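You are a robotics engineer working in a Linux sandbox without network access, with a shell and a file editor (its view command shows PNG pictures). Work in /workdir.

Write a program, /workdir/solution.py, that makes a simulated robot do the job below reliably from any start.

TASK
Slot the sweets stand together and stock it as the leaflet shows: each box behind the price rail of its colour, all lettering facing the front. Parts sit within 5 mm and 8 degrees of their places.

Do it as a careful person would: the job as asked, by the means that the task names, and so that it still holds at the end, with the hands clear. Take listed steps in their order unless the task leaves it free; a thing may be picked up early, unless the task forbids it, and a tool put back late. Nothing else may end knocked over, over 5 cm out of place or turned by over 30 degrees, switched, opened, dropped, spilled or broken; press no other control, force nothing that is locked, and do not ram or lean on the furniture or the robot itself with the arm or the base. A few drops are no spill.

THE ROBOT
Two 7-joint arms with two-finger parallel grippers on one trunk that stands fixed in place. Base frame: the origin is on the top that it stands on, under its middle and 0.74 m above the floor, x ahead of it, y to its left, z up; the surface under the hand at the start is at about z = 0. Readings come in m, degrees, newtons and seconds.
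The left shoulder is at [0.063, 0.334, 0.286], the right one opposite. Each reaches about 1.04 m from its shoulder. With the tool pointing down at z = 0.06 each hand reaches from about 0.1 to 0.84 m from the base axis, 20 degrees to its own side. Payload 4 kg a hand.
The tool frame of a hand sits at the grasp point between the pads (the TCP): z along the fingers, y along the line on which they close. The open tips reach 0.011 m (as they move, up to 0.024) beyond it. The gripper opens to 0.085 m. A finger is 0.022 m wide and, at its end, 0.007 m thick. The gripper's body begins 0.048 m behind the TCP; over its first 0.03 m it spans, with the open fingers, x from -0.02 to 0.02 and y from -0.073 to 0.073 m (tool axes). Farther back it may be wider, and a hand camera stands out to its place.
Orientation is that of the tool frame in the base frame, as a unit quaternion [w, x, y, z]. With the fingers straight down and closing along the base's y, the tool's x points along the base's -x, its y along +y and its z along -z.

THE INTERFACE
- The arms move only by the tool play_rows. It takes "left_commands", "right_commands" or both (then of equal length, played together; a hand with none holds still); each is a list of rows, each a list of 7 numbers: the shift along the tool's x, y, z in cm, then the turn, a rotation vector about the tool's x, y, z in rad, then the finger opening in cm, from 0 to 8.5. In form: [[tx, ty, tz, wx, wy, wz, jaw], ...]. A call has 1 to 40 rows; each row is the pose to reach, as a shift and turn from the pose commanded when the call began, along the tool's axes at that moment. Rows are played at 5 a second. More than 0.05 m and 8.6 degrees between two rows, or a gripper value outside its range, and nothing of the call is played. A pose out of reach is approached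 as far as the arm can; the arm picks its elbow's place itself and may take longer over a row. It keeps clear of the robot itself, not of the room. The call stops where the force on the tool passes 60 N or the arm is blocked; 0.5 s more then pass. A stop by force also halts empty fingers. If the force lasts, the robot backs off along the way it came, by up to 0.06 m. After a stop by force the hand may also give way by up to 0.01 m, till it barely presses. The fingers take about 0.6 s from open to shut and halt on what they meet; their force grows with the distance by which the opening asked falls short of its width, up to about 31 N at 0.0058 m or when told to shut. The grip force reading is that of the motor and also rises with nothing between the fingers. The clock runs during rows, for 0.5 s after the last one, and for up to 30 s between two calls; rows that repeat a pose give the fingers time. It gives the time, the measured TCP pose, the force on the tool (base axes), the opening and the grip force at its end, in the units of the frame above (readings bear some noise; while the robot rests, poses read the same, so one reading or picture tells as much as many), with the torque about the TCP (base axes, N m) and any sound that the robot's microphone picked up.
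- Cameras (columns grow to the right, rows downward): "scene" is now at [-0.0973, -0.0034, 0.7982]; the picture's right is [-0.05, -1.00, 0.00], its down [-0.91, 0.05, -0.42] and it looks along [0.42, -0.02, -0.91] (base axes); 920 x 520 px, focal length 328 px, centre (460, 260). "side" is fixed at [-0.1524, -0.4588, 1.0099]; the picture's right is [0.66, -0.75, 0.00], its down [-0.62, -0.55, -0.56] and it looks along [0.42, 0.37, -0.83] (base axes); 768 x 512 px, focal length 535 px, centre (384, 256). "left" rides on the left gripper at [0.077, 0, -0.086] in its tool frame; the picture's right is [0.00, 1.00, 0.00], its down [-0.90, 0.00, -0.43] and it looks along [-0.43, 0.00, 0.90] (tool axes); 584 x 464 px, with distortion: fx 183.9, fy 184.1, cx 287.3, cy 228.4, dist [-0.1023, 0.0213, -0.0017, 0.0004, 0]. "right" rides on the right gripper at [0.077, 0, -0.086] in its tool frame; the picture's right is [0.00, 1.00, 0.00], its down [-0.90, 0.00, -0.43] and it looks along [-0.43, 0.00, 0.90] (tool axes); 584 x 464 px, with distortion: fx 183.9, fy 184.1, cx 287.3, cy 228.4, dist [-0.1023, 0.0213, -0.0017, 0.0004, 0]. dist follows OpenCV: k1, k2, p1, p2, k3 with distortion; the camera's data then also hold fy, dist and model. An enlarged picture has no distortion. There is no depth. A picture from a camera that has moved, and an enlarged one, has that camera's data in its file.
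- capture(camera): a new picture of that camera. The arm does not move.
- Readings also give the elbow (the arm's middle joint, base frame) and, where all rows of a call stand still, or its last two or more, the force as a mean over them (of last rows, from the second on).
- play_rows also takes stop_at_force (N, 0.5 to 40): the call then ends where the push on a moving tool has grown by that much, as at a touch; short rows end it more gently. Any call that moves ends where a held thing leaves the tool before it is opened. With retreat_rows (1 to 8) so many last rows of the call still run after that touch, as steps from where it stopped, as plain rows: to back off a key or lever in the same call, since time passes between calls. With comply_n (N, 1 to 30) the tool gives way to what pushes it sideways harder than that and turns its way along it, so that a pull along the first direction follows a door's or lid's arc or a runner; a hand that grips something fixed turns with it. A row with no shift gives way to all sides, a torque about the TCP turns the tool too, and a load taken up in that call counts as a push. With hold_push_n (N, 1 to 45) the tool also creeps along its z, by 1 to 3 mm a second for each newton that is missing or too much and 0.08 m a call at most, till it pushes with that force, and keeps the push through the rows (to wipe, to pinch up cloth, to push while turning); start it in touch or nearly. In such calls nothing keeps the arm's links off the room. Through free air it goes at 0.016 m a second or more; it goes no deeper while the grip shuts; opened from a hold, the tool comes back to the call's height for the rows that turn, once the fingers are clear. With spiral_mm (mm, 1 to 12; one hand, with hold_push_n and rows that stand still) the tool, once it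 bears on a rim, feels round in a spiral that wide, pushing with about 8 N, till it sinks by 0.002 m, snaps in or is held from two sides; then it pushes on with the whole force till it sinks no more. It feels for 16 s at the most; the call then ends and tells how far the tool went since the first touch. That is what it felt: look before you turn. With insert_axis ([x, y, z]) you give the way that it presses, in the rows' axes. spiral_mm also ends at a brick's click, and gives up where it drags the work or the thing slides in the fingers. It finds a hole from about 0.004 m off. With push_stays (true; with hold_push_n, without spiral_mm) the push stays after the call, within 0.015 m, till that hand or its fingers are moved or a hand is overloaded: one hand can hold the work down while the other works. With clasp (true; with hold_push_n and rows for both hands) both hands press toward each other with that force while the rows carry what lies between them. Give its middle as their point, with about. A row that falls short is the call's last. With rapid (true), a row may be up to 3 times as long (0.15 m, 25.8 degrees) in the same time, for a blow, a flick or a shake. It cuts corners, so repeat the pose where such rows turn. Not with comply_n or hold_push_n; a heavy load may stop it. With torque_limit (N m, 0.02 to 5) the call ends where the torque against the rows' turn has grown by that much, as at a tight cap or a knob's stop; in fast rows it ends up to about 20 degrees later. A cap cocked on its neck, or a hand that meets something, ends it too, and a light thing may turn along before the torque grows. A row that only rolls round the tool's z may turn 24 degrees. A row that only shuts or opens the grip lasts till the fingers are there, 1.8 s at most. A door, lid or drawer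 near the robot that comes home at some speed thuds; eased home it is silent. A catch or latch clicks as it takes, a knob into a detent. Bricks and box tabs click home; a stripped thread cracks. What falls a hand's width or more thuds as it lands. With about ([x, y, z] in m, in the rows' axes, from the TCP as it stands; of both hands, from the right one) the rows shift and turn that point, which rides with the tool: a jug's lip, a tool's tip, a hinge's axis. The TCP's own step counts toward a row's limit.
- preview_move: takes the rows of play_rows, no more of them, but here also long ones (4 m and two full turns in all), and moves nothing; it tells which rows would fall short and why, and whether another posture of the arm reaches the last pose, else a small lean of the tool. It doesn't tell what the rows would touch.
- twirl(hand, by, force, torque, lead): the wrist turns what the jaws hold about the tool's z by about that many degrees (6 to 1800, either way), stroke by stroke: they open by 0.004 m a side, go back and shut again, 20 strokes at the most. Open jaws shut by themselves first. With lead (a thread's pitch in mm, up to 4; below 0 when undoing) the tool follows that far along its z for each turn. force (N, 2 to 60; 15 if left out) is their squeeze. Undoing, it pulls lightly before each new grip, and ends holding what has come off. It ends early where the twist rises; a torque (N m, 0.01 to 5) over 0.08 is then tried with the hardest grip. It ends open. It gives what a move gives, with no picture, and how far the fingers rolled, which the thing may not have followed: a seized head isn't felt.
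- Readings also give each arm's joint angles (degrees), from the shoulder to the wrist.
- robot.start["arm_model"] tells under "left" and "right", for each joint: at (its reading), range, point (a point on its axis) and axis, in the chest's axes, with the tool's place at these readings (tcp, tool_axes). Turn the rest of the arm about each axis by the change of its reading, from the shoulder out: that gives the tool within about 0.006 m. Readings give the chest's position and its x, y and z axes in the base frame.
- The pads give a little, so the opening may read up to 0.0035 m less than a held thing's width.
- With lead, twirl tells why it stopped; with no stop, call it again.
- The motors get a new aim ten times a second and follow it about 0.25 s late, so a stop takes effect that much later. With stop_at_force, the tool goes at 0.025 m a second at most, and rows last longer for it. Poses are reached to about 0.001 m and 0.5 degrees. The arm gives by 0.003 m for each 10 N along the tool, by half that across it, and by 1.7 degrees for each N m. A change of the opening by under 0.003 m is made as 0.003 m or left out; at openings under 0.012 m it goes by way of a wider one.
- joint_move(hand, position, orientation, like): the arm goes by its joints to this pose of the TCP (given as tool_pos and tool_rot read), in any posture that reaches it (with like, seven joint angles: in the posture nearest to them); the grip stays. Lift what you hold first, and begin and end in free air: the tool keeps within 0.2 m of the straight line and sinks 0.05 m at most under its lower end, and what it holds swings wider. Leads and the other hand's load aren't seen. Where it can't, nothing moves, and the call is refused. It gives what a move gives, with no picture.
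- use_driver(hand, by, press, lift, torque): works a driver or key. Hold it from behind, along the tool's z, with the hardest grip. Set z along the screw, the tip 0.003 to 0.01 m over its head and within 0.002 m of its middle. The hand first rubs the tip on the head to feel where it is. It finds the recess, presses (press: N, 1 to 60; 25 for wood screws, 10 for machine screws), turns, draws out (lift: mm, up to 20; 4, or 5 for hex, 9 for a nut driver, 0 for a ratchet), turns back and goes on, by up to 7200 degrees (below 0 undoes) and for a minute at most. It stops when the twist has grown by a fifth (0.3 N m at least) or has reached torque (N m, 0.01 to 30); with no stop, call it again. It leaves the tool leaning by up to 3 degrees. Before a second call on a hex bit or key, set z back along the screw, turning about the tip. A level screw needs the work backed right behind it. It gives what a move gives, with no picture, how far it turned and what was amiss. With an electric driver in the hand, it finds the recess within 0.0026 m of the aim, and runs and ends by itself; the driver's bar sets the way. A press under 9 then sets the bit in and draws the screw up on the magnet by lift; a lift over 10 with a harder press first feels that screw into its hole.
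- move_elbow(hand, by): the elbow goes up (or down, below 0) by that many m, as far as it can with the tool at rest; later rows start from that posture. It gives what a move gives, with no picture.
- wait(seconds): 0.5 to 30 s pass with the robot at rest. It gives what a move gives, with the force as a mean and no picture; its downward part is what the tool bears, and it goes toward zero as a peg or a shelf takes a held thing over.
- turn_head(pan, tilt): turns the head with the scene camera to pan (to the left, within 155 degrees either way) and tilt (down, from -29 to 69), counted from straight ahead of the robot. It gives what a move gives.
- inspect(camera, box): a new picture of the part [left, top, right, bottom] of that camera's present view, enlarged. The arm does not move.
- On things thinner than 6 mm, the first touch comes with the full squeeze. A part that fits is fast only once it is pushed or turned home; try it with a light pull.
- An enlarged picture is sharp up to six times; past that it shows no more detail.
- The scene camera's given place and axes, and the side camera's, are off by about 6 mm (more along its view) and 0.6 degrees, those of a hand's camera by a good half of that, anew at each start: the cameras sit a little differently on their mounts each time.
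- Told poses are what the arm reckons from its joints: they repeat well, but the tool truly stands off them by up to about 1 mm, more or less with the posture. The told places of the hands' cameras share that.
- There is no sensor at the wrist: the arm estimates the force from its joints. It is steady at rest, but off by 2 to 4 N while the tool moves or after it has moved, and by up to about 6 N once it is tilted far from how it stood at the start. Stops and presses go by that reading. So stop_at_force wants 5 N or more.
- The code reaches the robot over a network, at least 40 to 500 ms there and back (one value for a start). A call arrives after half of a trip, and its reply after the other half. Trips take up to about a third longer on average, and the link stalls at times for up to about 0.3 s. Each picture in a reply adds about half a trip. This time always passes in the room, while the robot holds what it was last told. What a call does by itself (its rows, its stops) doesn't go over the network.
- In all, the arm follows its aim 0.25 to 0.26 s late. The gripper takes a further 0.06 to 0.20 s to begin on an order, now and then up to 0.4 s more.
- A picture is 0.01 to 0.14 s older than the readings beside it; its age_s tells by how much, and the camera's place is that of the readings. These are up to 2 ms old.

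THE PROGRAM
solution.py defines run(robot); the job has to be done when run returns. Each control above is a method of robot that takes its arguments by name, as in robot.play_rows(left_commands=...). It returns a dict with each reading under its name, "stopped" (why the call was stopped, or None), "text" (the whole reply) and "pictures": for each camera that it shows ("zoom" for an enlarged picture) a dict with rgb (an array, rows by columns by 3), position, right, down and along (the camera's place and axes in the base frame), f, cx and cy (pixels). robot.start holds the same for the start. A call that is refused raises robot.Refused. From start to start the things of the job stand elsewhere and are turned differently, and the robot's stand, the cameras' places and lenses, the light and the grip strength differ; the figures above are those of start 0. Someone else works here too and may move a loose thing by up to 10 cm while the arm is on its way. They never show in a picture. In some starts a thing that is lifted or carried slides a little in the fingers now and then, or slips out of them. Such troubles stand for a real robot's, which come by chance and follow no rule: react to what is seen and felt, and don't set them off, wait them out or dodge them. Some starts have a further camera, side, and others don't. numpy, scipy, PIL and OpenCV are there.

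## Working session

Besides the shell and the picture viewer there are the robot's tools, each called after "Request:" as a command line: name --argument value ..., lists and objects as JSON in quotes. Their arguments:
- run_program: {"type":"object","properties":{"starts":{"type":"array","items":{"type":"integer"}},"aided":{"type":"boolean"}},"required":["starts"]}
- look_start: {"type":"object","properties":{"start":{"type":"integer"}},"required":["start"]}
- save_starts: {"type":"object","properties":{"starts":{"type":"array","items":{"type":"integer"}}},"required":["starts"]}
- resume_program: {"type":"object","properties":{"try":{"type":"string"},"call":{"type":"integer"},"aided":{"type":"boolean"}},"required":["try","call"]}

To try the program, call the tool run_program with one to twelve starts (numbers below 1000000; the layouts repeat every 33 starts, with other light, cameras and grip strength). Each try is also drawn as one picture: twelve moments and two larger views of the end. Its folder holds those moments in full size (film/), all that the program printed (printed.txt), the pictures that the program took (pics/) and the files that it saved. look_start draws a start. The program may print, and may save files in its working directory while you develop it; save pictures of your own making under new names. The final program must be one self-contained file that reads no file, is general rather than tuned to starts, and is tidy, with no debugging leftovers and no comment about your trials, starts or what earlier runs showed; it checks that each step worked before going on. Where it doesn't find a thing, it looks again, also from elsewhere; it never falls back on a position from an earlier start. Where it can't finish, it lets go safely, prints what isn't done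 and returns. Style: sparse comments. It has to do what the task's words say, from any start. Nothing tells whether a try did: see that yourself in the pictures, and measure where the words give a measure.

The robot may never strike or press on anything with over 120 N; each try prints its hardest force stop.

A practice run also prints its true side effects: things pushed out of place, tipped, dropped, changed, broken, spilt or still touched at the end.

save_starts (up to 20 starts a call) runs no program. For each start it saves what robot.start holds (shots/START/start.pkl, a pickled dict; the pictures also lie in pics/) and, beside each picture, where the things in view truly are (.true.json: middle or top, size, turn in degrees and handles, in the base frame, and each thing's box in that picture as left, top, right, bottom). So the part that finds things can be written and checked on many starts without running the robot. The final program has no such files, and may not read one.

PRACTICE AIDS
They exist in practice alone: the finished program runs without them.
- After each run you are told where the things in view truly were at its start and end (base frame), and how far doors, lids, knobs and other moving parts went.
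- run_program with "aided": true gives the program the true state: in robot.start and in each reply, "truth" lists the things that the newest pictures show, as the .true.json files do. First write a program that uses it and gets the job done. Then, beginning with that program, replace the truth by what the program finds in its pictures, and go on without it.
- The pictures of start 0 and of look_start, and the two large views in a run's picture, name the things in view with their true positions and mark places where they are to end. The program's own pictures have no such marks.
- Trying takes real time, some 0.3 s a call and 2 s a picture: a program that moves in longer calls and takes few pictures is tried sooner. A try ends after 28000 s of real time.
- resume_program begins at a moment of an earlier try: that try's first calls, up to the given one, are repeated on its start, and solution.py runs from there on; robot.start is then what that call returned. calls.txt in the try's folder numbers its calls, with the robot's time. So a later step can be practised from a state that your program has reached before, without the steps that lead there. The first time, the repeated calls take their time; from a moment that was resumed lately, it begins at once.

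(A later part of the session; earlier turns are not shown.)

```bash
cd /workdir && cat src/p3_robot.py src/p4_plan.py
```

```text
# ---------------------------------------------------------------- the robot

class Setback(Exception):
    """A step went wrong, and may be tried anew."""


class Refusal(Setback):
    """The robot did not take an order."""


class Arm:
    def __init__(self, start, name):
        self.name, self.kin = name, Kinematics(start, name)
        self.read(start)
        self.aim, self.jaw = self.T, min(85., self.width)
        self.held = self.grip = self.grasp = self.held_width = None

    def read(self, reply):
        w, x, y, z = reply[f'{self.name}_tool_rot']
        self.T = pose(1000 * np.array(reply[f'{self.name}_tool_pos']), Rotation.from_quat((x, y, z, w)).as_matrix())
        self.q = np.array(reply[f'{self.name}_joint angles'])
        self.width = 1000 * reply[f'{self.name}_grip_width']
        self.force = np.array(reply[f'{self.name}_ft_force'])

    def hand(self):
        return hand_solid(self.width).at(self.T)

    def rest(self, lean=25):
        """A posture that keeps the arm up and out of the way."""
        return np.array([0, -lean, 0, 45 + lean, 0, 105, 90 * np.sign(self.q[6] or 1)])


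class Body:
    def __init__(self, robot):
        self.robot = robot
        start = robot.start
        self.arms = [Arm(start, name) for name in HANDS]
        self.cameras = {name: Camera(start['pictures'][name]) for name in ('scene', *HANDS)}
        self.head = told_pose(start['pictures']['scene'])
        self.mounts = {a.name: inv(a.T) @ told_pose(start['pictures'][a.name]) for a in self.arms}

    def other(self, arm):
        return self.arms[arm is self.arms[0]]

    def call(self, name, **arguments):
        try:
            reply = getattr(self.robot, name)(**arguments)
        except self.robot.Refused as refusal:
            raise Refusal(f'{name} was refused: {refusal}')
        if 'left_tool_pos' in reply:
            for arm in self.arms:
                arm.read(reply)
                if arm.held:
                    arm.held.T = arm.T @ arm.grip
        return reply

    def rows(self, arm, poses, jaw):
        steps = [untwist(inv(arm.aim) @ T) for T in poses]
        return {f'{arm.name}_commands': [[*map(float, v[:3] / 10), *map(float, np.radians(v[3:])), float(jaw) / 10]
                                         for v in steps]}

    def line(self, A, B, step):
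        v = untwist(inv(A) @ B)
        tilt = norm(v[3:5])
        n = int(np.ceil(max(1, norm(v[:3]) / step, norm(v[3:]) / (20 if tilt < .01 and norm(v[:3]) < .01 else 8))))
        return list(A @ twist(np.outer(np.arange(1, n + 1) / n, v)))

    def play(self, arm, poses, jaw=None, **options):
        """Moves through the poses; tells whether it got to the last."""
        jaw = arm.jaw if jaw is None else jaw
        for i in range(0, len(poses), 40):
            batch, before = poses[i:i + 40], arm.aim
            reply = self.call('play_rows', **self.rows(arm, batch, jaw), **options)
            arm.aim, arm.jaw = batch[-1], jaw
            short = reply['stopped'] or apart(arm.T, arm.aim)[0] > 8
            if short:
                path = [T for A, B in zip([before] + batch, batch) for T in self.line(A, B, .3)]
                arm.aim = min(path, key=lambda T: sum(apart(T, arm.T)))
            off, turned = apart(arm.T, arm.aim)
            if (off > 1.8 or turned > 1) and norm(arm.force) < 8:
                note('    resync', untwist(inv(arm.aim) @ arm.T))  #D
                arm.aim = arm.T
            self.check_hold(arm)
            if short:
                return False
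        return True

    def check_hold(self, arm):
        if arm.held and arm.width < arm.held_width - 1.8:
            part, arm.held = arm.held, None
            raise Setback(f'the {part} slipped out of the {arm.name} hand')

    def move(self, arm, T, step=40., **options):
        return self.play(arm, self.line(arm.aim, T, step), **options)

    def reaches(self, arm, T):
        reply = self.call('preview_move', **self.rows(arm, self.line(arm.aim, T, 30), arm.jaw))
        return not reply.get(f'{arm.name} hand would fall short')

    def set_jaw(self, arm, jaw):
        self.play(arm, [arm.aim], jaw=jaw)

    def swing(self, arm, q):
        T = arm.kin.forward(q)[0][0]
        x, y, z, w = Rotation.from_matrix(T[:3, :3]).as_quat()
        reply = self.call('joint_move', hand=arm.name, position=[float(v) / 1000 for v in T[:3, 3]],
                          orientation=[float(v) for v in (w, x, y, z)], like=[float(v) for v in q])
        arrived = not reply['stopped'] and apart(arm.T, T)[0] < 8
        arm.aim = T if arrived else arm.T
        self.check_hold(arm)
        if not arrived:
            raise Setback(f'the {arm.name} arm was stopped on its way')

    def face_table(self):
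        self.call('turn_head', pan=0, tilt=66)
        self.head = told_pose(self.call('capture', camera='scene')['pictures']['scene'])

    def blockers(self):
        return (Solid.join([MAST_PLATE] + [arm.hand() for arm in self.arms]),
                np.vstack([MAST[:-4]] + [arm.kin.spheres(arm.q)[0] for arm in self.arms]))

    def camera_pose(self, name):
        return self.head if name == 'scene' else self.arms[HANDS.index(name)].T @ self.mounts[name]

    def look(self, name, P):
        """An enlarged picture of the points P."""
        camera = self.cameras[name]
        box = camera.frame(apply(inv(self.camera_pose(name) @ camera.offset), P))
        picture = self.call('inspect', camera=name, box=box)['pictures']['zoom']
        if name in HANDS:
            arm = self.arms[HANDS.index(name)]
            arm.T = pose(arm.T[:3, 3], (told_pose(picture) @ inv(self.mounts[name]))[:3, :3])
            if arm.held:
                arm.held.T = arm.T @ arm.grip
        return View(picture, camera, *self.blockers())
# ---------------------------------------------------------------- planning

HOVER = 60.
Way = namedtuple('Way', 'cost goal lean posture')
TILTS = ((0, 0.), (15, 2.), (-15, 2.), (30, 5.), (-30, 5.), (45, 10.), (-45, 10.))


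def along_y(offsets, heights):
    return [((0, y, z), abs(y) / 12 + 2 * i) for y in offsets for i, z in enumerate(heights)]


# For each kind: the closing axis, the width there, openings to come with, the one to leave with, fingertip spots.
HOLDS = {
    'side': [(Y, 8, (24,), 22, [((34, 0, 78), 0), ((29, 0, 76), 1), ((40, 0, 80), 1), ((-12, 0, 46), 8)], 0)],
    'shelf': [(X, 56, (70, 64), 66, along_y((0, 18, -18, 36, -36, 54, -54, 70, -70), (-2.5, 2.5, 6.)), 0)],
    'header': [(X, 5, (22,), 18, along_y((0, 30, -30, 60, -60), (28, 38)), 0)],
    'rail': [(X, 4, (20, 14), 13, along_y((0, 20, -20, 40, -40, 60, -60, 72, -72), (12,)), 0)],
    'box': [(Y, 40, (54, 47), 48, along_y((0,), (28, 34, 42)), 0), (X, 30, (44, 37), 37, along_y((0,), (36, 44)), 6)],
}
# Further holds, from any side, on parts that have fallen: the closing axis, the width there, spots midway in the part.
LENGTHWISE = (0, 24, -24, 48, -48, 70, -70)
SPARE_HOLDS = {
    'side': [(X, 22, [(POST_X, 0, 125), (POST_X, 0, 155)]), (Z, 66, [(-35, 0, 33)]), (Z, 45, [(-72, 0, 22.5)]),
             (Y, 8, [(x, 0, 18) for x in (-80, -30, 30, 80)] + [(88, 0, 70), (88, 0, 150)])],
    'shelf': [(axis, width, [(0, y, 6) for y in (*LENGTHWISE, 92, -92)]) for axis, width in ((X, 56), (Z, 12))],
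    'header': [(Z, 62, [(0, y, 31) for y in LENGTHWISE]), (X, 5, [(0, y, 31) for y in (*LENGTHWISE, 95, -95)])],
    'rail': [(axis, width, [(0, y, 13) for y in LENGTHWISE]) for axis, width in ((Z, 26), (X, 4))],
    'box': [*((axis, width, [(0, 0, z) for z in (15, 28, 41)]) for axis, width in ((Y, 40), (X, 30))),
            (Z, 56, [(0, 0, 28)])],
}


class Grasp:
    """A pose of the tool in a part's frame: its fingertips at the spot, coming along down and then tilted."""

    def __init__(self, spot, axis, down, tilt, width, openings, release, cost, askew=0):
        R = np.array([np.cross(axis, down), axis, down]).T
        self.G = pose(spot) @ turn(axis, tilt) @ pose(R=R) @ shift(z=-tip_reach(width))
        self.width, self.openings, self.release, self.cost, self.askew = width, openings, release, cost, askew


def grasps(kind):
    for axis, width, openings, release, spots, extra in HOLDS[kind]:
        for (spot, price), (tilt, toll), sign in itertools.product(spots, TILTS, (1, -1)):
            lift = 9 * np.sin(np.radians(abs(tilt))) if kind in ('shelf', 'rail') else 0
            yield Grasp(spot + lift * Z, sign * axis, -Z, tilt, width, openings, release, extra + price + toll)


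def spare_grasps(kind):
    """Thin parts that lean are also taken askew, by two opposite corners of their section."""
    shape = SHAPES[kind]
    for axis, width, spots in SPARE_HOLDS[kind]:
        for down, spot, (tilt, toll), sign in itertools.product((X, Y, Z, -X, -Y, -Z), spots, TILTS, (1, -1)):
            half = abs(down) @ shape.size / 2
            if down @ axis or abs(tilt) > 6 * half:
                continue
            depth = min(half - .4, 5) - 11 * np.sin(np.radians(abs(tilt))) * (half < 14)
            cost = norm(spot - shape.centre) / 16 + toll * (1 + 2 * (half < 5))
            for short in (0, 3, 8, 11) if half > 12 else (0, 3 if half > 5 else 1.2):
                yield Grasp(spot + (depth - short) * down, sign * axis, down, tilt, width, (width + 14, width + 8),
                            width + 12, cost + short * (1 + 4 * (half < 5)))
            for askew, short in itertools.product((8, -8, 16, -16, 24, -24), (0, 1, 2)) if half < 7 else ():
                R = turn(np.cross(down, axis), askew)[:3, :3]
                across = width * (R @ axis @ axis) + 2 * half * abs(R @ axis @ down)
                tips = spot + (depth - short) * down + np.sign(askew) * (width * axis - across * R @ axis) / 2
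                yield Grasp(tips, sign * R @ axis, R @ down, tilt, across, (across + 14, across + 8), width + 12,
                            cost + 3 + abs(askew) / 8 + 2 * short, abs(askew))


GRASPS = {kind: sorted(grasps(kind), key=lambda g: g.cost) for kind in HOLDS}
SPARE_GRASPS = {kind: sorted(spare_grasps(kind), key=lambda g: g.cost) for kind in HOLDS}


class Room:
    """What an arm has to keep clear of."""

    def __init__(self, solid, spheres, clutter, right_limit):
        self.solid, self.spheres, self.clutter, self.right_limit = solid, spheres, clutter, right_limit

    def hand_gap(self, hand, enough=8.):
        gap = min(hand.gap(self.solid, enough), hand.gap_to_spheres(self.spheres) - 8, hand.corners()[:, 2].min() + 3)
        near = self.clutter[norm(self.clutter[:, :2] - hand.c[:, :2].mean(0), axis=1) < 150]
        return min(gap, hand.distance(near).min(initial=np.inf))

    def arm_gaps(self, arm, q):
        S = arm.kin.spheres(q)
        moving, outer = S[:, 10:].reshape(-1, 4), S[:, 22:].reshape(-1, 4)
        return np.r_[(self.solid.distance(moving[:, :3]) - moving[:, 3]).min(1), sphere_gaps(moving, self.spheres),
                     sphere_gaps(outer, S[0, :9]), (moving[:, 1:3] - moving[:, 3:]).min(0) - (self.right_limit, 0)]


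def own_gap(arm, q, hand):
    return hand.gap_to_spheres(arm.kin.spheres(q)[0, :9])


def stances(arm, room, T, up, width):
    """Postures that hover over the tool pose T and can come straight down to it, with their costs."""
    if not arm.kin.spans(T):
        return []
    high = arm.kin.postures(pose(HOVER * up) @ T)
    if not len(high) or own_gap(arm, high[0], hand_solid(width).at([T, pose(HOVER * up) @ T])) < 14:
        return []
    low, ok = arm.kin.solve(T, high)
    margin = np.minimum(arm.kin.margin(high), arm.kin.margin(low))
    out = []
    for a, b, spare in zip(high[ok], low[ok], margin[ok]):
        gap = room.arm_gaps(arm, [a, b]).min() if spare > 4 else 0
        if gap > 12:
            out.append((max(0, 22 - spare) / 2 + abs(a[2]) / 25 + max(0, 45 - gap) / 6 + max(0, 18 - abs(b[5])) / 3, a))
    return out


def travel(a, b):
    return abs(a - b).max() / 50


class Plan:
    """How an arm takes a part, and the seat that it is for or else the place where it is set aside."""

    def __init__(self, cost, part, arm, grasp, opening, pick, way):
        self.cost, self.part, self.arm, self.grasp, self.opening, self.pick = cost, part, arm, grasp, opening, pick
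        self.way, self.seat, self.rest = way, None, None


def crowding(gap):
    return 1.5 * max(0, 6 - gap)


def upward(part, grasp):
    """The way in which a part is lifted."""
    if not part.fallen():
        return part.T[:3, 2]
    closing = (part.T @ grasp.G)[:3, 1]
    return unit(Z - closing[2] * closing)


def pick_gap(room, part, grasp, opening):
    T, up = part.T @ grasp.G, upward(part, grasp)
    hand = hand_solid(opening).at([pose(h * up) @ T for h in (0, 25, HOVER)])
    if hand.gap(part.solid(), 3.) < 2.9:
        return 0
    return room.hand_gap(Solid.join([hand, hand_solid(grasp.width).at(T)]).at(shift(z=2. * part.fallen())))


def place_gap(room, T, grasp):
    way = [shift(z=h) @ T for h in (0, 25, HOVER)]
    return room.hand_gap(Solid.join([hand_solid(grasp.release).at(way), hand_solid(grasp.width).at(T)]))


def hands_gap(part, G, held, grasp):
    """The gap between a hand that holds the part at G and one that takes it over by the grasp."""
    taking = hand_solid(grasp.openings[0]).at([grasp.G @ shift(z=-h) for h in (0, 25, HOVER)])
    if norm(apply(G, WRIST) - apply(grasp.G, WRIST)) < 260 or taking.gap(part.shape.solid, 3.) < 2.9:
        return 0
    giving = hand_solid(held.release).at([G @ shift(z=-h) for h in (0, 25, HOVER)])
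    return Solid.join([giving, hand_solid(held.width).at(G)]).gap(
        Solid.join([taking, hand_solid(grasp.width).at(grasp.G)]), 14.)


def best_place(arm, room, goals, grasp, G, origins, least=2.5):
    """The cheapest way to one of the goals for a part that is held at G."""
    options = []
    for goal, leans in goals:
        for lean in leans:
            T = goal @ turn(Y, -lean) @ G
            gap = place_gap(room, T, grasp) if T[2, 2] < -.55 else 0
            if gap > least:
                blind = 6 * (T[0, 0] > .3)
                options += [Way(crowding(gap) + blind + cost + min(travel(a, b) + c for c, a in origins), goal, lean, b)
                            for cost, b in stances(arm, room, T, Z, grasp.release)]
                break
    return min(options, key=lambda way: way.cost, default=None)


def best_plan(part, choice, rooms, tolls, onward, banned):
    """The cheapest way for an arm to take the part by a grasp of the choice; onward prices the rest of the way."""
    best, found = None, 0
    for grasp in choice:
        if best and (grasp.cost + 2 > best.cost or found > 8):
            break
        T = part.T @ grasp.G
        for arm, room in rooms.items():
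            if T[2, 2] > -.6 or grasp.askew and abs(T[2, 1]) > .17 or (arm, grasp) in banned or not arm.kin.spans(T):
                continue
            gap, opening = max((min(pick_gap(room, part, grasp, w), 6) - 1.5 * i, w)
                               for i, w in enumerate(grasp.openings))
            if gap < (2. if opening == grasp.openings[0] else .5):
                continue
            picks = [(c + travel(arm.q, q) / 2, q) for c, q in stances(arm, room, T, upward(part, grasp), opening)]
            way = onward(arm, room, grasp, picks) if picks else None
            if way:
                found += 1
                cost = grasp.cost + crowding(gap) + way.cost + tolls[arm]
                if not best or cost < best.cost:
                    pick = min(picks, key=lambda p: p[0] + travel(p[1], way.posture))[1]
                    best = Plan(cost, part, arm, grasp, opening, pick, way)
    return best


def escapes(part, room):
    """Level shifts that a part is free to make and that leave room for the fingers, the short and roomy ones first."""
    solid, scenery, found = part.solid(), room.solid, []
    tall = scenery.corners()[:, 2].reshape(-1, 8).max(1) > solid.corners()[:, 2].min() + 3
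    walls = Solid(scenery.c[tall], scenery.R[tall], scenery.h[tall])
    holds = [hand_solid(g.openings[0]).at(shift(z=2) @ part.T @ g.G) for g in SPARE_GRASPS[part.kind]
             if (part.T @ g.G)[2, 2] < -.8 and not g.askew][:120:3]
    for angle in range(0, 360, 10):
        for length in range(20, 201, 20):
            move = turn(Z, angle)[:3, 0] * length
            if solid.at([pose(move * (1 - k / length)) for k in (0, 10)]).gap(walls) < min(solid.gap(walls), 0) - 2:
                break
            roomy = np.mean([hand.at(pose(move)).gap(walls, 8.) > 7 for hand in holds] or [0])
            found += [(length / 100 - np.sqrt(roomy) + RANDOM.uniform(0, .5), move)] * bool(roomy)
    return [move for _, move in sorted(found, key=lambda r: r[0])]


def presses(arm, room, part, move):
    """Costs, hovering postures and tool poses for pressing on the top of a part while it makes the move."""
    solid, hand, found = part.solid(), hand_solid(0), []
    middle, along = np.average(solid.c, 0, solid.h.prod(1)), part.T[:3, part.shape.size.argmax()]
    bearing = np.degrees(np.arctan2(along[1], along[0]))
    stages = ((HOVER, 0), (25, 0), (3, 0), (3, .3), (3, .6), (3, 1), (30, 1))
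    for offset, aside in itertools.product((0, 35, -35, 65, -65), (0, 7, -7)):
        top = middle + offset * along + aside * unit(np.cross(Z, along)) + 300 * Z
        spot = top - 400 * Z * solid.entry(top, (top - 400 * Z)[None])[0]
        for (tilt, toll), yaw in itertools.product(TILTS[:5], range(0, 360, 30) if spot[2] > 0 else ()):
            lift = 11 * np.sin(np.radians(abs(tilt)))
            T = flat(*spot + lift * Z, bearing + yaw) @ turn(Y, 180 + tilt) @ shift(z=-tip_reach(0))
            way = [shift(z=h) @ pose(share * move) @ T for h, share in stages]
            if arm.kin.spans(T) and (gap := room.hand_gap(hand.at(way))) > 2.5:
                for cost, q in stances(arm, room, T, Z, 0):
                    end, ok = arm.kin.solve(way[-2], q)
                    if ok[0] and arm.kin.margin(end)[0] > 8 and room.arm_gaps(arm, end).min() > 12:
                        found.append((cost + toll + crowding(gap) + abs(offset) / 12 + travel(arm.q, q) / 2, q, T))
        if len(found) > 20:
            break
    return found


def sweep_gaps(arm, room, q):
    """The least gap to each obstacle over the postures."""
    T = arm.kin.forward(q)[0]
    load = [hand_solid(max(arm.width, arm.jaw))] + ([arm.held.shape.solid.at(arm.grip)] if arm.held else [])
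    hand = Solid.join(load).at(T)
    return np.r_[hand.gaps(room.solid, 30.), hand.distance(room.spheres[:, :3]).min(0) - room.spheres[:, 3] - 5,
                 hand.corners()[:, 1:].min(0) - (room.right_limit, 12), own_gap(arm, q[0], hand), room.arm_gaps(arm, q)]


def free_swing(arm, room, a, b, least=8.):
    """Whether the swing keeps well off each obstacle, or at any rate as far as its ends do."""
    q = np.linspace(a, b, int(abs(a - b).max() / 2.5) + 2)
    ends = sweep_gaps(arm, room, q[[0, -1]])
    return ends.min() >= least and (sweep_gaps(arm, room, q) >= np.minimum(22, ends - 2)).all()


def legs(arm, a, b):
    """The swing from a to b, cut so that the tool keeps near a straight line on each leg."""
    P = arm.kin.forward(np.linspace(a, b, 13))[0][:, :3, 3]
    stray = norm(P - np.linspace(P[0], P[-1], 13), axis=1).max()
    if stray < 140 and P[:, 2].min() > min(P[0, 2], P[-1, 2]) - 30:
        return [b]
    return legs(arm, a, (a + b) / 2) + legs(arm, (a + b) / 2, b)


def glide(arm, room, postures):
    """Rows that follow the swing as far as the arm is fit for them, and whether they will do in place of it."""
    stops = [arm.q, *postures]
    q = np.vstack([np.linspace(a, b, int(abs(a - b).max() * 2) + 2) for a, b in zip(stops, stops[1:])])
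    T = arm.kin.forward(q)[0]
    turns = Rotation.from_matrix(T[:-1, :3, :3].transpose(0, 2, 1) @ T[1:, :3, :3]).magnitude()
    done = np.cumsum(np.r_[0, np.maximum(norm(np.diff(T[:, :3, 3], axis=0), axis=1) / 40, np.degrees(turns) / 7.2)])
    n = int(np.ceil(done[-1]))
    picks = np.searchsorted(done, done[-1] * (np.arange(n) + .5) / n).tolist() + [len(q) - 1]
    way = [arm.q]
    for i in picks:
        nearest, ok = arm.kin.solve(T[i], way[-1])
        if not ok[0] or arm.kin.margin(nearest)[0] < 4 or room.arm_gaps(arm, nearest).min() < 8:
            return list(T[picks[:len(way) - 1]]), False
        way.append(nearest[0])
    way = np.array(way)
    return list(T[picks]), (abs(way[-1] - q[-1]).max() < 22 and arm.kin.margin(way).min() > 12
                            and abs(np.diff(way, axis=0)).max() < 16 and room.arm_gaps(arm, way).min() > 35)


def raised(arm, room, q):
    """Heights to which the hand can rise straight from the posture, with the postures there."""
    out, T = [(0, q)], arm.kin.forward(q)[0][0]
    for h in (50, 100, 160, 230, 300):
        higher, ok = arm.kin.solve(shift(z=h) @ T, out[-1][1])
        pair = np.linspace(out[-1][1], higher[0], 4)
        if not ok[0] or arm.kin.margin(higher)[0] < 5 or \
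                (sweep_gaps(arm, room, pair) < np.minimum(8, sweep_gaps(arm, room, pair[:1]) - 1.5)).any():
            break
        out.append((h, higher[0]))
    return out


def route(arm, room, goal):
    """How far to rise first, the postures to swing through, and how far to sink at the end."""
    if free_swing(arm, room, arm.q, goal):
        return 0, legs(arm, arm.q, goal), 0
    pairs = sorted(itertools.product(raised(arm, room, arm.q), raised(arm, room, goal)), key=lambda p: p[0][0] + p[1][0])
    for least in (8., -np.inf):
        for (rise, a), (sink, b) in pairs:
            if free_swing(arm, room, a, b, least):
                return rise, legs(arm, a, b), sink
    for attempt in range(300):
        (rise, a), (sink, b) = pairs[-1 - RANDOM.integers(min(len(pairs), 8))]
        mix = RANDOM.uniform(size=7)
        via = (a * mix + b * (1 - mix) + RANDOM.uniform(size=7) * (0, -30, 0, -25, 0, 25, 0)
               + RANDOM.normal(size=7) * attempt / 12)
        if arm.kin.margin(via)[0] > 5 and sweep_gaps(arm, room, via[None]).min() > 25 \
                and free_swing(arm, room, a, via, -np.inf) and free_swing(arm, room, via, b, -np.inf):
            return rise, legs(arm, a, via) + legs(arm, via, b), sink
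    raise Setback(f'no free way for the {arm.name} arm')
```

```bash
cd /workdir && sed -n 1,330p src/p5_job.py
```

```text
# ---------------------------------------------------------------- the bench

RACK_TOP, RACK_PITCH = 18., 44.
RACK = Solid.of((-155, 101, -126, 126, 0, RACK_TOP))
RACK_LEVEL = Solid.of((-2000, 2000, -2000, 2000, 0, RACK_TOP))
KIT = [('header', 'yellow', 1), *[('rail', c, 1) for c in ROW_COLOURS], ('side', 'tan', 2), ('shelf', 'white', 3),
       *[('box', c, 3) for c in ROW_COLOURS]]
# Likely errors along and about a part's axes: where it lies, in the fingers, and on its seat.
LYING = {'side': (6, 5, 1, 1.5, .4, 2), 'shelf': (5, 6, 5, 3, 8, 2.5), 'header': (5, 8, 1, .4, 2, 2),
         'rail': (6, 10, 1, .4, 3, 2.5), 'box': (8, 8, .8, .3, .3, 8), 'fallen': (6, 6, 0, 0, 0, 3)}
PLAY = {'side': (.5, .4, 0, 1, 0, .15), 'shelf': (.5, .8, 0, 0, 0, .25), 'header': (.6, .8, 0, 0, 1.5, .3),
        'rail': (.4, .5, 0, 0, 3, .25), 'box': (.8, .8, 0, 0, 0, 1.5)}
# The things behind the work: where to look for each, from the base, and how far round.
PROPS = {'carton': (shift(210, -360), (40, 40, 0, 0, 0, 8)),
         'leaflet': (shift(115, 305) @ turn(Y, 24), (80, 115, 0, 0, 3, 12))}
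# How far sideways and outward the hand leans to look at the base.
STATIONS = ((.3, .15), (0, .45), (-.3, .15), (0, -.1))
# Places to look at, from the base.
HAUNTS = ((-150, 330), (-150, -330), (-230, 0), (-340, 440), (-340, -440), (60, 330), (60, -330), (190, 0))
# How far the sides can lean in their slots, and how far off the fingers come down to push them upright.
LEANS, RUN_UP = np.linspace(-6, 6, 49), 28.


def hand_eye(told, seen, rough):
    """The camera's offset and the base's pose that best explain the views of the base, and each view's misfit."""
    def errors(v):
        base = rough @ twist(v[6:])
        rows = [untwist(inv(base) @ A @ twist(v[:6]) @ B) / (.4, .4, .5, .1, .1, .08) for A, B in zip(told, seen)]
        return np.r_[np.ravel(rows), v[:6] / (4, 4, 4, .5, .5, .5), base[2, 3] / .5, base[2, :2] / .001]

    v = np.zeros(12)
    for _ in range(4):
        e = errors(v)
        J = np.array([errors(v + d) - e for d in 1e-3 * np.eye(12)]).T / 1e-3
        v -= np.linalg.lstsq(J, e, rcond=None)[0]
    return twist(v[:6]), rough @ twist(v[6:]), abs(errors(v)[:-9]).reshape(-1, 6).max(1)


class Seat:
    """A place in the stand: it rests on supports, and the part enters it by depth."""

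    def __init__(self, name, kind, colour, supports, spot, depth):
        self.name, self.kind, self.colour = name, kind, colour
        self.supports, self.spot, self.depth = supports, np.array(spot, float), depth
        self.part = None

    def goal(self):
        frames = [s.part.T for s in self.supports]
        if len(frames) == 1:
            return frames[0] @ shift(*self.spot)
        left, right = (apply(T, self.spot + (0, 0, self.depth)) for T in frames)
        y = unit(left - right)
        x = unit(np.cross(y, Z))
        return pose((left + right) / 2, np.array([x, y, np.cross(x, y)]).T) @ shift(z=-self.depth)

    def goals(self):
        leans = (0, 2.5, 4, 5) if self.kind == 'rail' else (0,)
        return [(self.goal() @ turn(Z, a), leans) for a in ((0, 180) if self.kind == 'box' else (0,))]

    def nearest(self, T):
        return min((goal for goal, _ in self.goals()), key=lambda goal: apart(goal, T)[1])

    def error(self, T):
        return untwist(inv(self.nearest(T)) @ T)

    def holds(self, T):
        error = self.error(T)
        return abs(error[:3]).max() < 3.5 and (abs(error[3:]) < 7 + 2 * np.array(PLAY[self.kind][3:])).all()

    def takes(self, part):
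        return (part.kind, part.colour) == (self.kind, self.colour)

    def ready(self):
        return not self.part and all(s.part for s in self.supports)

    def spare(self):
        """By how much two supports stand too far apart."""
        if len(self.supports) == 1:
            return 0.
        left, right = (apply(s.part.T, self.spot + (0, 0, self.depth)) for s in self.supports)
        return norm(left - right) - 2 * SIDE_Y


def leaflet(base):
    """The seats in the order of the leaflet's steps."""
    foot = Seat('base', 'base', 'yellow', [], (0, 0, 0), 0)
    foot.part = base
    sides = [Seat(f'{name} side', 'side', 'tan', [foot], (0, y, BASE_TOP - SLOT_DEPTH), SLOT_DEPTH)
             for name, y in zip(HANDS, (SIDE_Y, -SIDE_Y))]
    shelves = [Seat(f'{name} shelf', 'shelf', 'white', sides, (x, 0, z), TAB_HEIGHT)
               for name, x, z in zip(('lowest', 'middle', 'top'), STEP_X, STEP_Z)]
    header = Seat('header', 'header', 'yellow', sides, (POST_X, 0, HEADER_FOOT), 15.)
    rows = list(zip(ROW_COLOURS, shelves))[::-1]
    rails = [Seat(f'{colour} rail', 'rail', colour, [shelf], (GROOVE_X, 0, SHELF_TOP - GROOVE_DEPTH), GROOVE_DEPTH)
             for colour, shelf in rows]
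    boxes = [Seat(f'{name} {colour} box', 'box', colour, [shelf], (POCKET_X, y, SHELF_TOP - POCKET_DEPTH), POCKET_DEPTH)
             for colour, shelf in rows for name, y in (('left', POCKET_PITCH), ('middle', 0), ('right', -POCKET_PITCH))]
    return sides + shelves + [header] + rails + boxes


def patch(centre, x, y, z=(0, 60)):
    return np.array(list(itertools.product((-x, 0, x), (-y, 0, y), z))) + (*centre[:2], 0)


class Bench:
    """What is known of the things on the table, and the means to get about and to look for them."""

    def __init__(self, robot):
        self.body = Body(robot)
        self.base = self.rack = None
        self.parts, self.props, self.seats = [], [], []
        self.clutter = np.zeros((0, 3))
        self.vacated, self.last_seen = [], {}
        self.backdrop, self.right_limit = Solid.of(), -np.inf

    # ------------------------------------------------------------ what is known

    def stand(self):
        return [self.base] + [p for p in self.parts if p.seat]

    def steady(self):
        return [p for p in self.stand() if p.kind in ('base', 'shelf')]

    def level(self, lean=None):
        """Sets right what cannot change: the base lies flat and each part rests on its supports."""
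        fix = flat(*self.base.T[:2, 3], 0, heading(self.base.T)) @ inv(self.base.T)
        errors = {seat: seat.error(seat.part.T) for seat in self.seats if seat.part}
        for part in self.stand():
            part.T = fix @ part.T
        for seat, error in errors.items():
            if lean is not None:
                error = np.r_[0, 0, 0, lean * (seat.kind == 'side'), 0, 0]
            seat.part.T = seat.nearest(seat.part.T) @ twist(error * np.greater(PLAY[seat.kind], 0))

    def outlines(self, views, parts):
        return [Outline(view, part, self.scenery(part)) for view in views for part in parts]

    def loose(self):
        held = [arm.held for arm in self.body.arms]
        return [p for p in self.parts if not p.seat and p not in held]

    def lose(self, part):
        note('  lost', part, np.round(part.centre()))  #D
        self.parts.remove(part)
        self.last_seen[part.kind, part.colour] = part.T
        if part.seat:
            part.seat.part = None

    def lacking(self):
        return [(kind, colour) for kind, colour, count in KIT
                for _ in range(count - sum((p.kind, p.colour) == (kind, colour) for p in self.parts))]

    def undone(self):
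        return [seat.name for seat in self.seats if not seat.part] if self.seats else ['whole stand']

    def scenery(self, *without):
        solids = [p.solid() for p in [self.base] + self.parts + self.props if p not in without]
        if self.rack is not None:
            solids.append(RACK.at(self.rack))
        return Solid.join(solids)

    def fence(self):
        """Behind the work stand the leaflet, a carton and the wall: room that the arms keep out of."""
        x, y = self.base.T[:2, 3]

        def behind(kind, least, gap):
            return max([x + least] + [p.solid().corners()[:, 0].max() + gap for p in self.loose() if p.kind == kind])
        leaning = [Solid.of((0, 150, near, 640, 0, 320)).at(shift(behind('shelf', least, 28), y, 0) @ turn(Y, 18))
                   for near, least in ((130, 50), (0, 150))]
        zones = {'leaflet': Solid.join(leaning),
                 'carton': Solid.of((behind('side', 125, 56), x + 370, y - 520, y - 240, 0, 135)),
                 'wall': Solid.of((x + 350, x + 500, y - 900, y + 900, 0, 1200))}
        zones.update({p.kind: p.solid().grown(4) for p in self.props})
        self.backdrop = Solid.join(zones.values())
        self.right_limit = min(y - 625, -440)

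    def room(self, arm, *without, other=None):
        mate = self.body.other(arm)
        q = mate.q if other is None else other
        T = mate.kin.forward(q)[0]
        solids = [MAST_PLATE, self.backdrop, hand_solid(mate.width).at(T)]
        if mate.held:
            solids.append(mate.held.shape.solid.at(T @ mate.grip))
        if self.base:
            solids.append(self.scenery(arm.held, mate.held, *without))
        return Room(Solid.join(solids), np.vstack([MAST, mate.kin.spheres(q)[0]]), self.clutter, self.right_limit)

    # ------------------------------------------------------------ getting about

    def go(self, arm, q):
        body, room = self.body, self.room(arm)
        for _ in range(4):
            if abs(arm.q - q).max() < 22 and sum(apart(arm.T, arm.kin.forward(q)[0][0])) < 4:
                return
            rise, postures, sink = route(arm, room, q)
            if rise and not body.move(arm, shift(z=rise) @ arm.aim, 30):
                raise Setback('the way up is blocked')
            rows, fit = glide(arm, room, postures)
            note('route', arm.name, rise, len(postures), sink, np.round(q), 'rows %d' % len(rows) if fit else 'joints')  #D
            try:
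                while postures and not fit:
                    body.swing(arm, postures[0])
                    postures.pop(0)
            except Refusal:
                rows = glide(arm, room, postures)[0]
                body.play(arm, rows[:len(rows) // 2 + 2])
                continue
            if fit and not body.play(arm, rows) or sink and not body.move(arm, shift(z=-sink) @ arm.aim, 25):
                raise Setback(f'the way of the {arm.name} arm is blocked')
            return
        raise Setback(f'the {arm.name} arm does not get there')

    def rest(self, arm, lean=25):
        self.go(arm, arm.rest(lean))

    def rest_both(self):
        for arm in sorted(self.body.arms, key=lambda a: -a.T[2, 3]):
            self.rest(arm)

    def viewpoint(self, arm, P, distance, aside=0., unlike=(), leans=(.15, .45, .8, -.3, -.7)):
        """A posture from which the arm's camera shows the points P."""
        target, room = P.mean(0), self.room(arm)
        out = unit((target - arm.kin.points[1]) * (1, 1, 0))
        hand, options = hand_solid(arm.width), []
        for i, lean in enumerate(leans):
            z = unit(lean * out + aside * np.cross(Z, out) - Z)
            x = unit(np.cross(np.cross(z, out), z))
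            for a in range(0, 360, 30):
                T = pose(target - distance * z, np.array([x, np.cross(z, x), z]).T) @ turn(Z, a) @ shift(-60, 0, 86)
                eye = (T @ self.body.mounts[arm.name])[:3, 3]
                for q in arm.kin.postures(T)[:3 * (T[0, 3] > 80)]:
                    if arm.kin.margin(q)[0] > 10 and sweep_gaps(arm, room, q[None]).min() > 28:
                        blocked = np.mean(spheres_hide(np.vstack([room.spheres, arm.kin.spheres(q)[0]]), eye, P)
                                          | hand.at(T).hides(eye, P))
                        wish = travel(arm.q, q) - min([apart(T, other)[1] - 100 for other in unlike], default=0) / 12
                        options.append((i + 12 * blocked + abs(q[2]) / 40 + wish, q))
            if options and min(o[0] for o in options) < i + 5:
                break
        if not options:
            raise Setback(f'the {arm.name} hand has no view of that place')
        return min(options, key=lambda o: o[0])[1]

    def peer(self, arm, P, distance, **wishes):
        self.rest(self.body.other(arm))
        self.go(arm, self.viewpoint(arm, P, distance, **wishes))
        return self.body.look(arm.name, P)

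    def encircle(self, P, distance, count=3):
        """Views of the points from several sides, by the nearer hand as far as it gets there."""
        views = []
        for arm in sorted(self.body.arms, key=lambda arm: norm(arm.kin.points[1] - P.mean(0))):
            for wishes in ({'aside': .6}, {'aside': -.6}, {'leans': (.8, -.7, .3, 0)}):
                with suppress(Setback):
                    views.append(self.peer(arm, P, distance, **wishes))
                if len(views) == count:
                    return views
        return views

    # ------------------------------------------------------------ finding things

    def find_base(self):
        body = self.body
        for name in ('scene', *HANDS):
            view = body.look(name, patch((380, 0), 260, 480))
            found = detect(view, 'base', 'yellow', (50, 800, -600, 600), Solid.of(), None, 2)
            keep('base', view, [r[0] for r in found], found)  #D
            for part, share, amount in sorted(found, key=lambda r: -r[2]):
                if share > .5 and amount > 70:
                    return part
        raise Setback('the base is not in sight')

    def fit(self, views, parts, freedom, spread, enough=.75, blurs=(2., 1.2, .7), reaches=(2., 1.2, .8)):
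        """Refines a freedom; where the parts then agree poorly, searches the spread for something better."""
        refine(self.outlines(views, parts), [freedom], reaches)
        result = agreement(self.outlines(views, parts))
        if result[0] < enough:
            poses, v = [member.T for member in freedom.members], freedom.v.copy()
            search(self.outlines(views, parts), freedom, spread, blurs)
            found, freedom.v = freedom.v, np.zeros(6)
            refine(self.outlines(views, parts), [freedom], reaches)
            freedom.v += found
            better = agreement(self.outlines(views, parts))
            if better[0] > result[0] + .05 and better[1] > 12:
                return better
            for member, T in zip(freedom.members, poses):
                member.T = T
            freedom.v = v
        return result

    def register(self, view, spread, parts=None):
        """Corrects a view's pose by the stand."""
        parts, before = parts or self.steady(), self.base.T
        result = self.fit([view], parts, Freedom(parts, spread, before), spread)
        back = before @ inv(self.base.T)
        for member in parts + [view]:
            member.T = back @ member.T
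        return result

    def anchor(self, view):
        """Follows the stand in a view from the head, which stays put; tells whether the stand is found."""
        self.level()
        before, eye = self.base.T, view.T
        share, amount = self.register(view, (4, 4, 3, .2, .2, .5))
        for reach in (15, 40, 110, 110, 110):
            if share < .55:
                view.T = eye
                spread = (reach, reach, 0, 0, 0, 5 + reach / 4)
                blurs = (2 + reach / 20, 1.5 + reach / 40, 2, 1)
                self.fit([view], self.steady(), Freedom(self.stand(), spread, self.base.T), spread, .55, blurs)
                share, amount = self.register(view, (3, 3, 3, .2, .2, .5))
        found = share > .55 and amount > 30
        T = eye @ inv(view.T) @ self.base.T
        T = flat(*T[:2, 3], 0, heading(T))
        moved, turned = apart(before, T)
        note('  anchor', np.round((share, amount, moved, turned), 2))  #D
        fix = (T if found and (moved > 2.5 or turned > .6) else before) @ inv(self.base.T)
        for member in self.stand() + [view]:
            member.T = fix @ member.T
        return found

    def sway(self, view):
        """Follows the sides as they lean together with all that they bear; tells by how much."""
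        parts, eye, poses, lean = self.stand()[1:], view.T, [], 0.
        if len(parts) > 2 and self.register(view, (4, 4, 3, .2, .2, .5), [self.base])[0] > .55:
            for tried in LEANS:
                self.level(tried)
                poses.append([p.T for p in parts])
            self.level(0.)
            lean = LEANS[sum(outline.score(T @ inv(outline.part.T), 1.) for outline, T
                             in zip(self.outlines([view], parts), np.swapaxes(poses, 0, 1))).argmax()]
```

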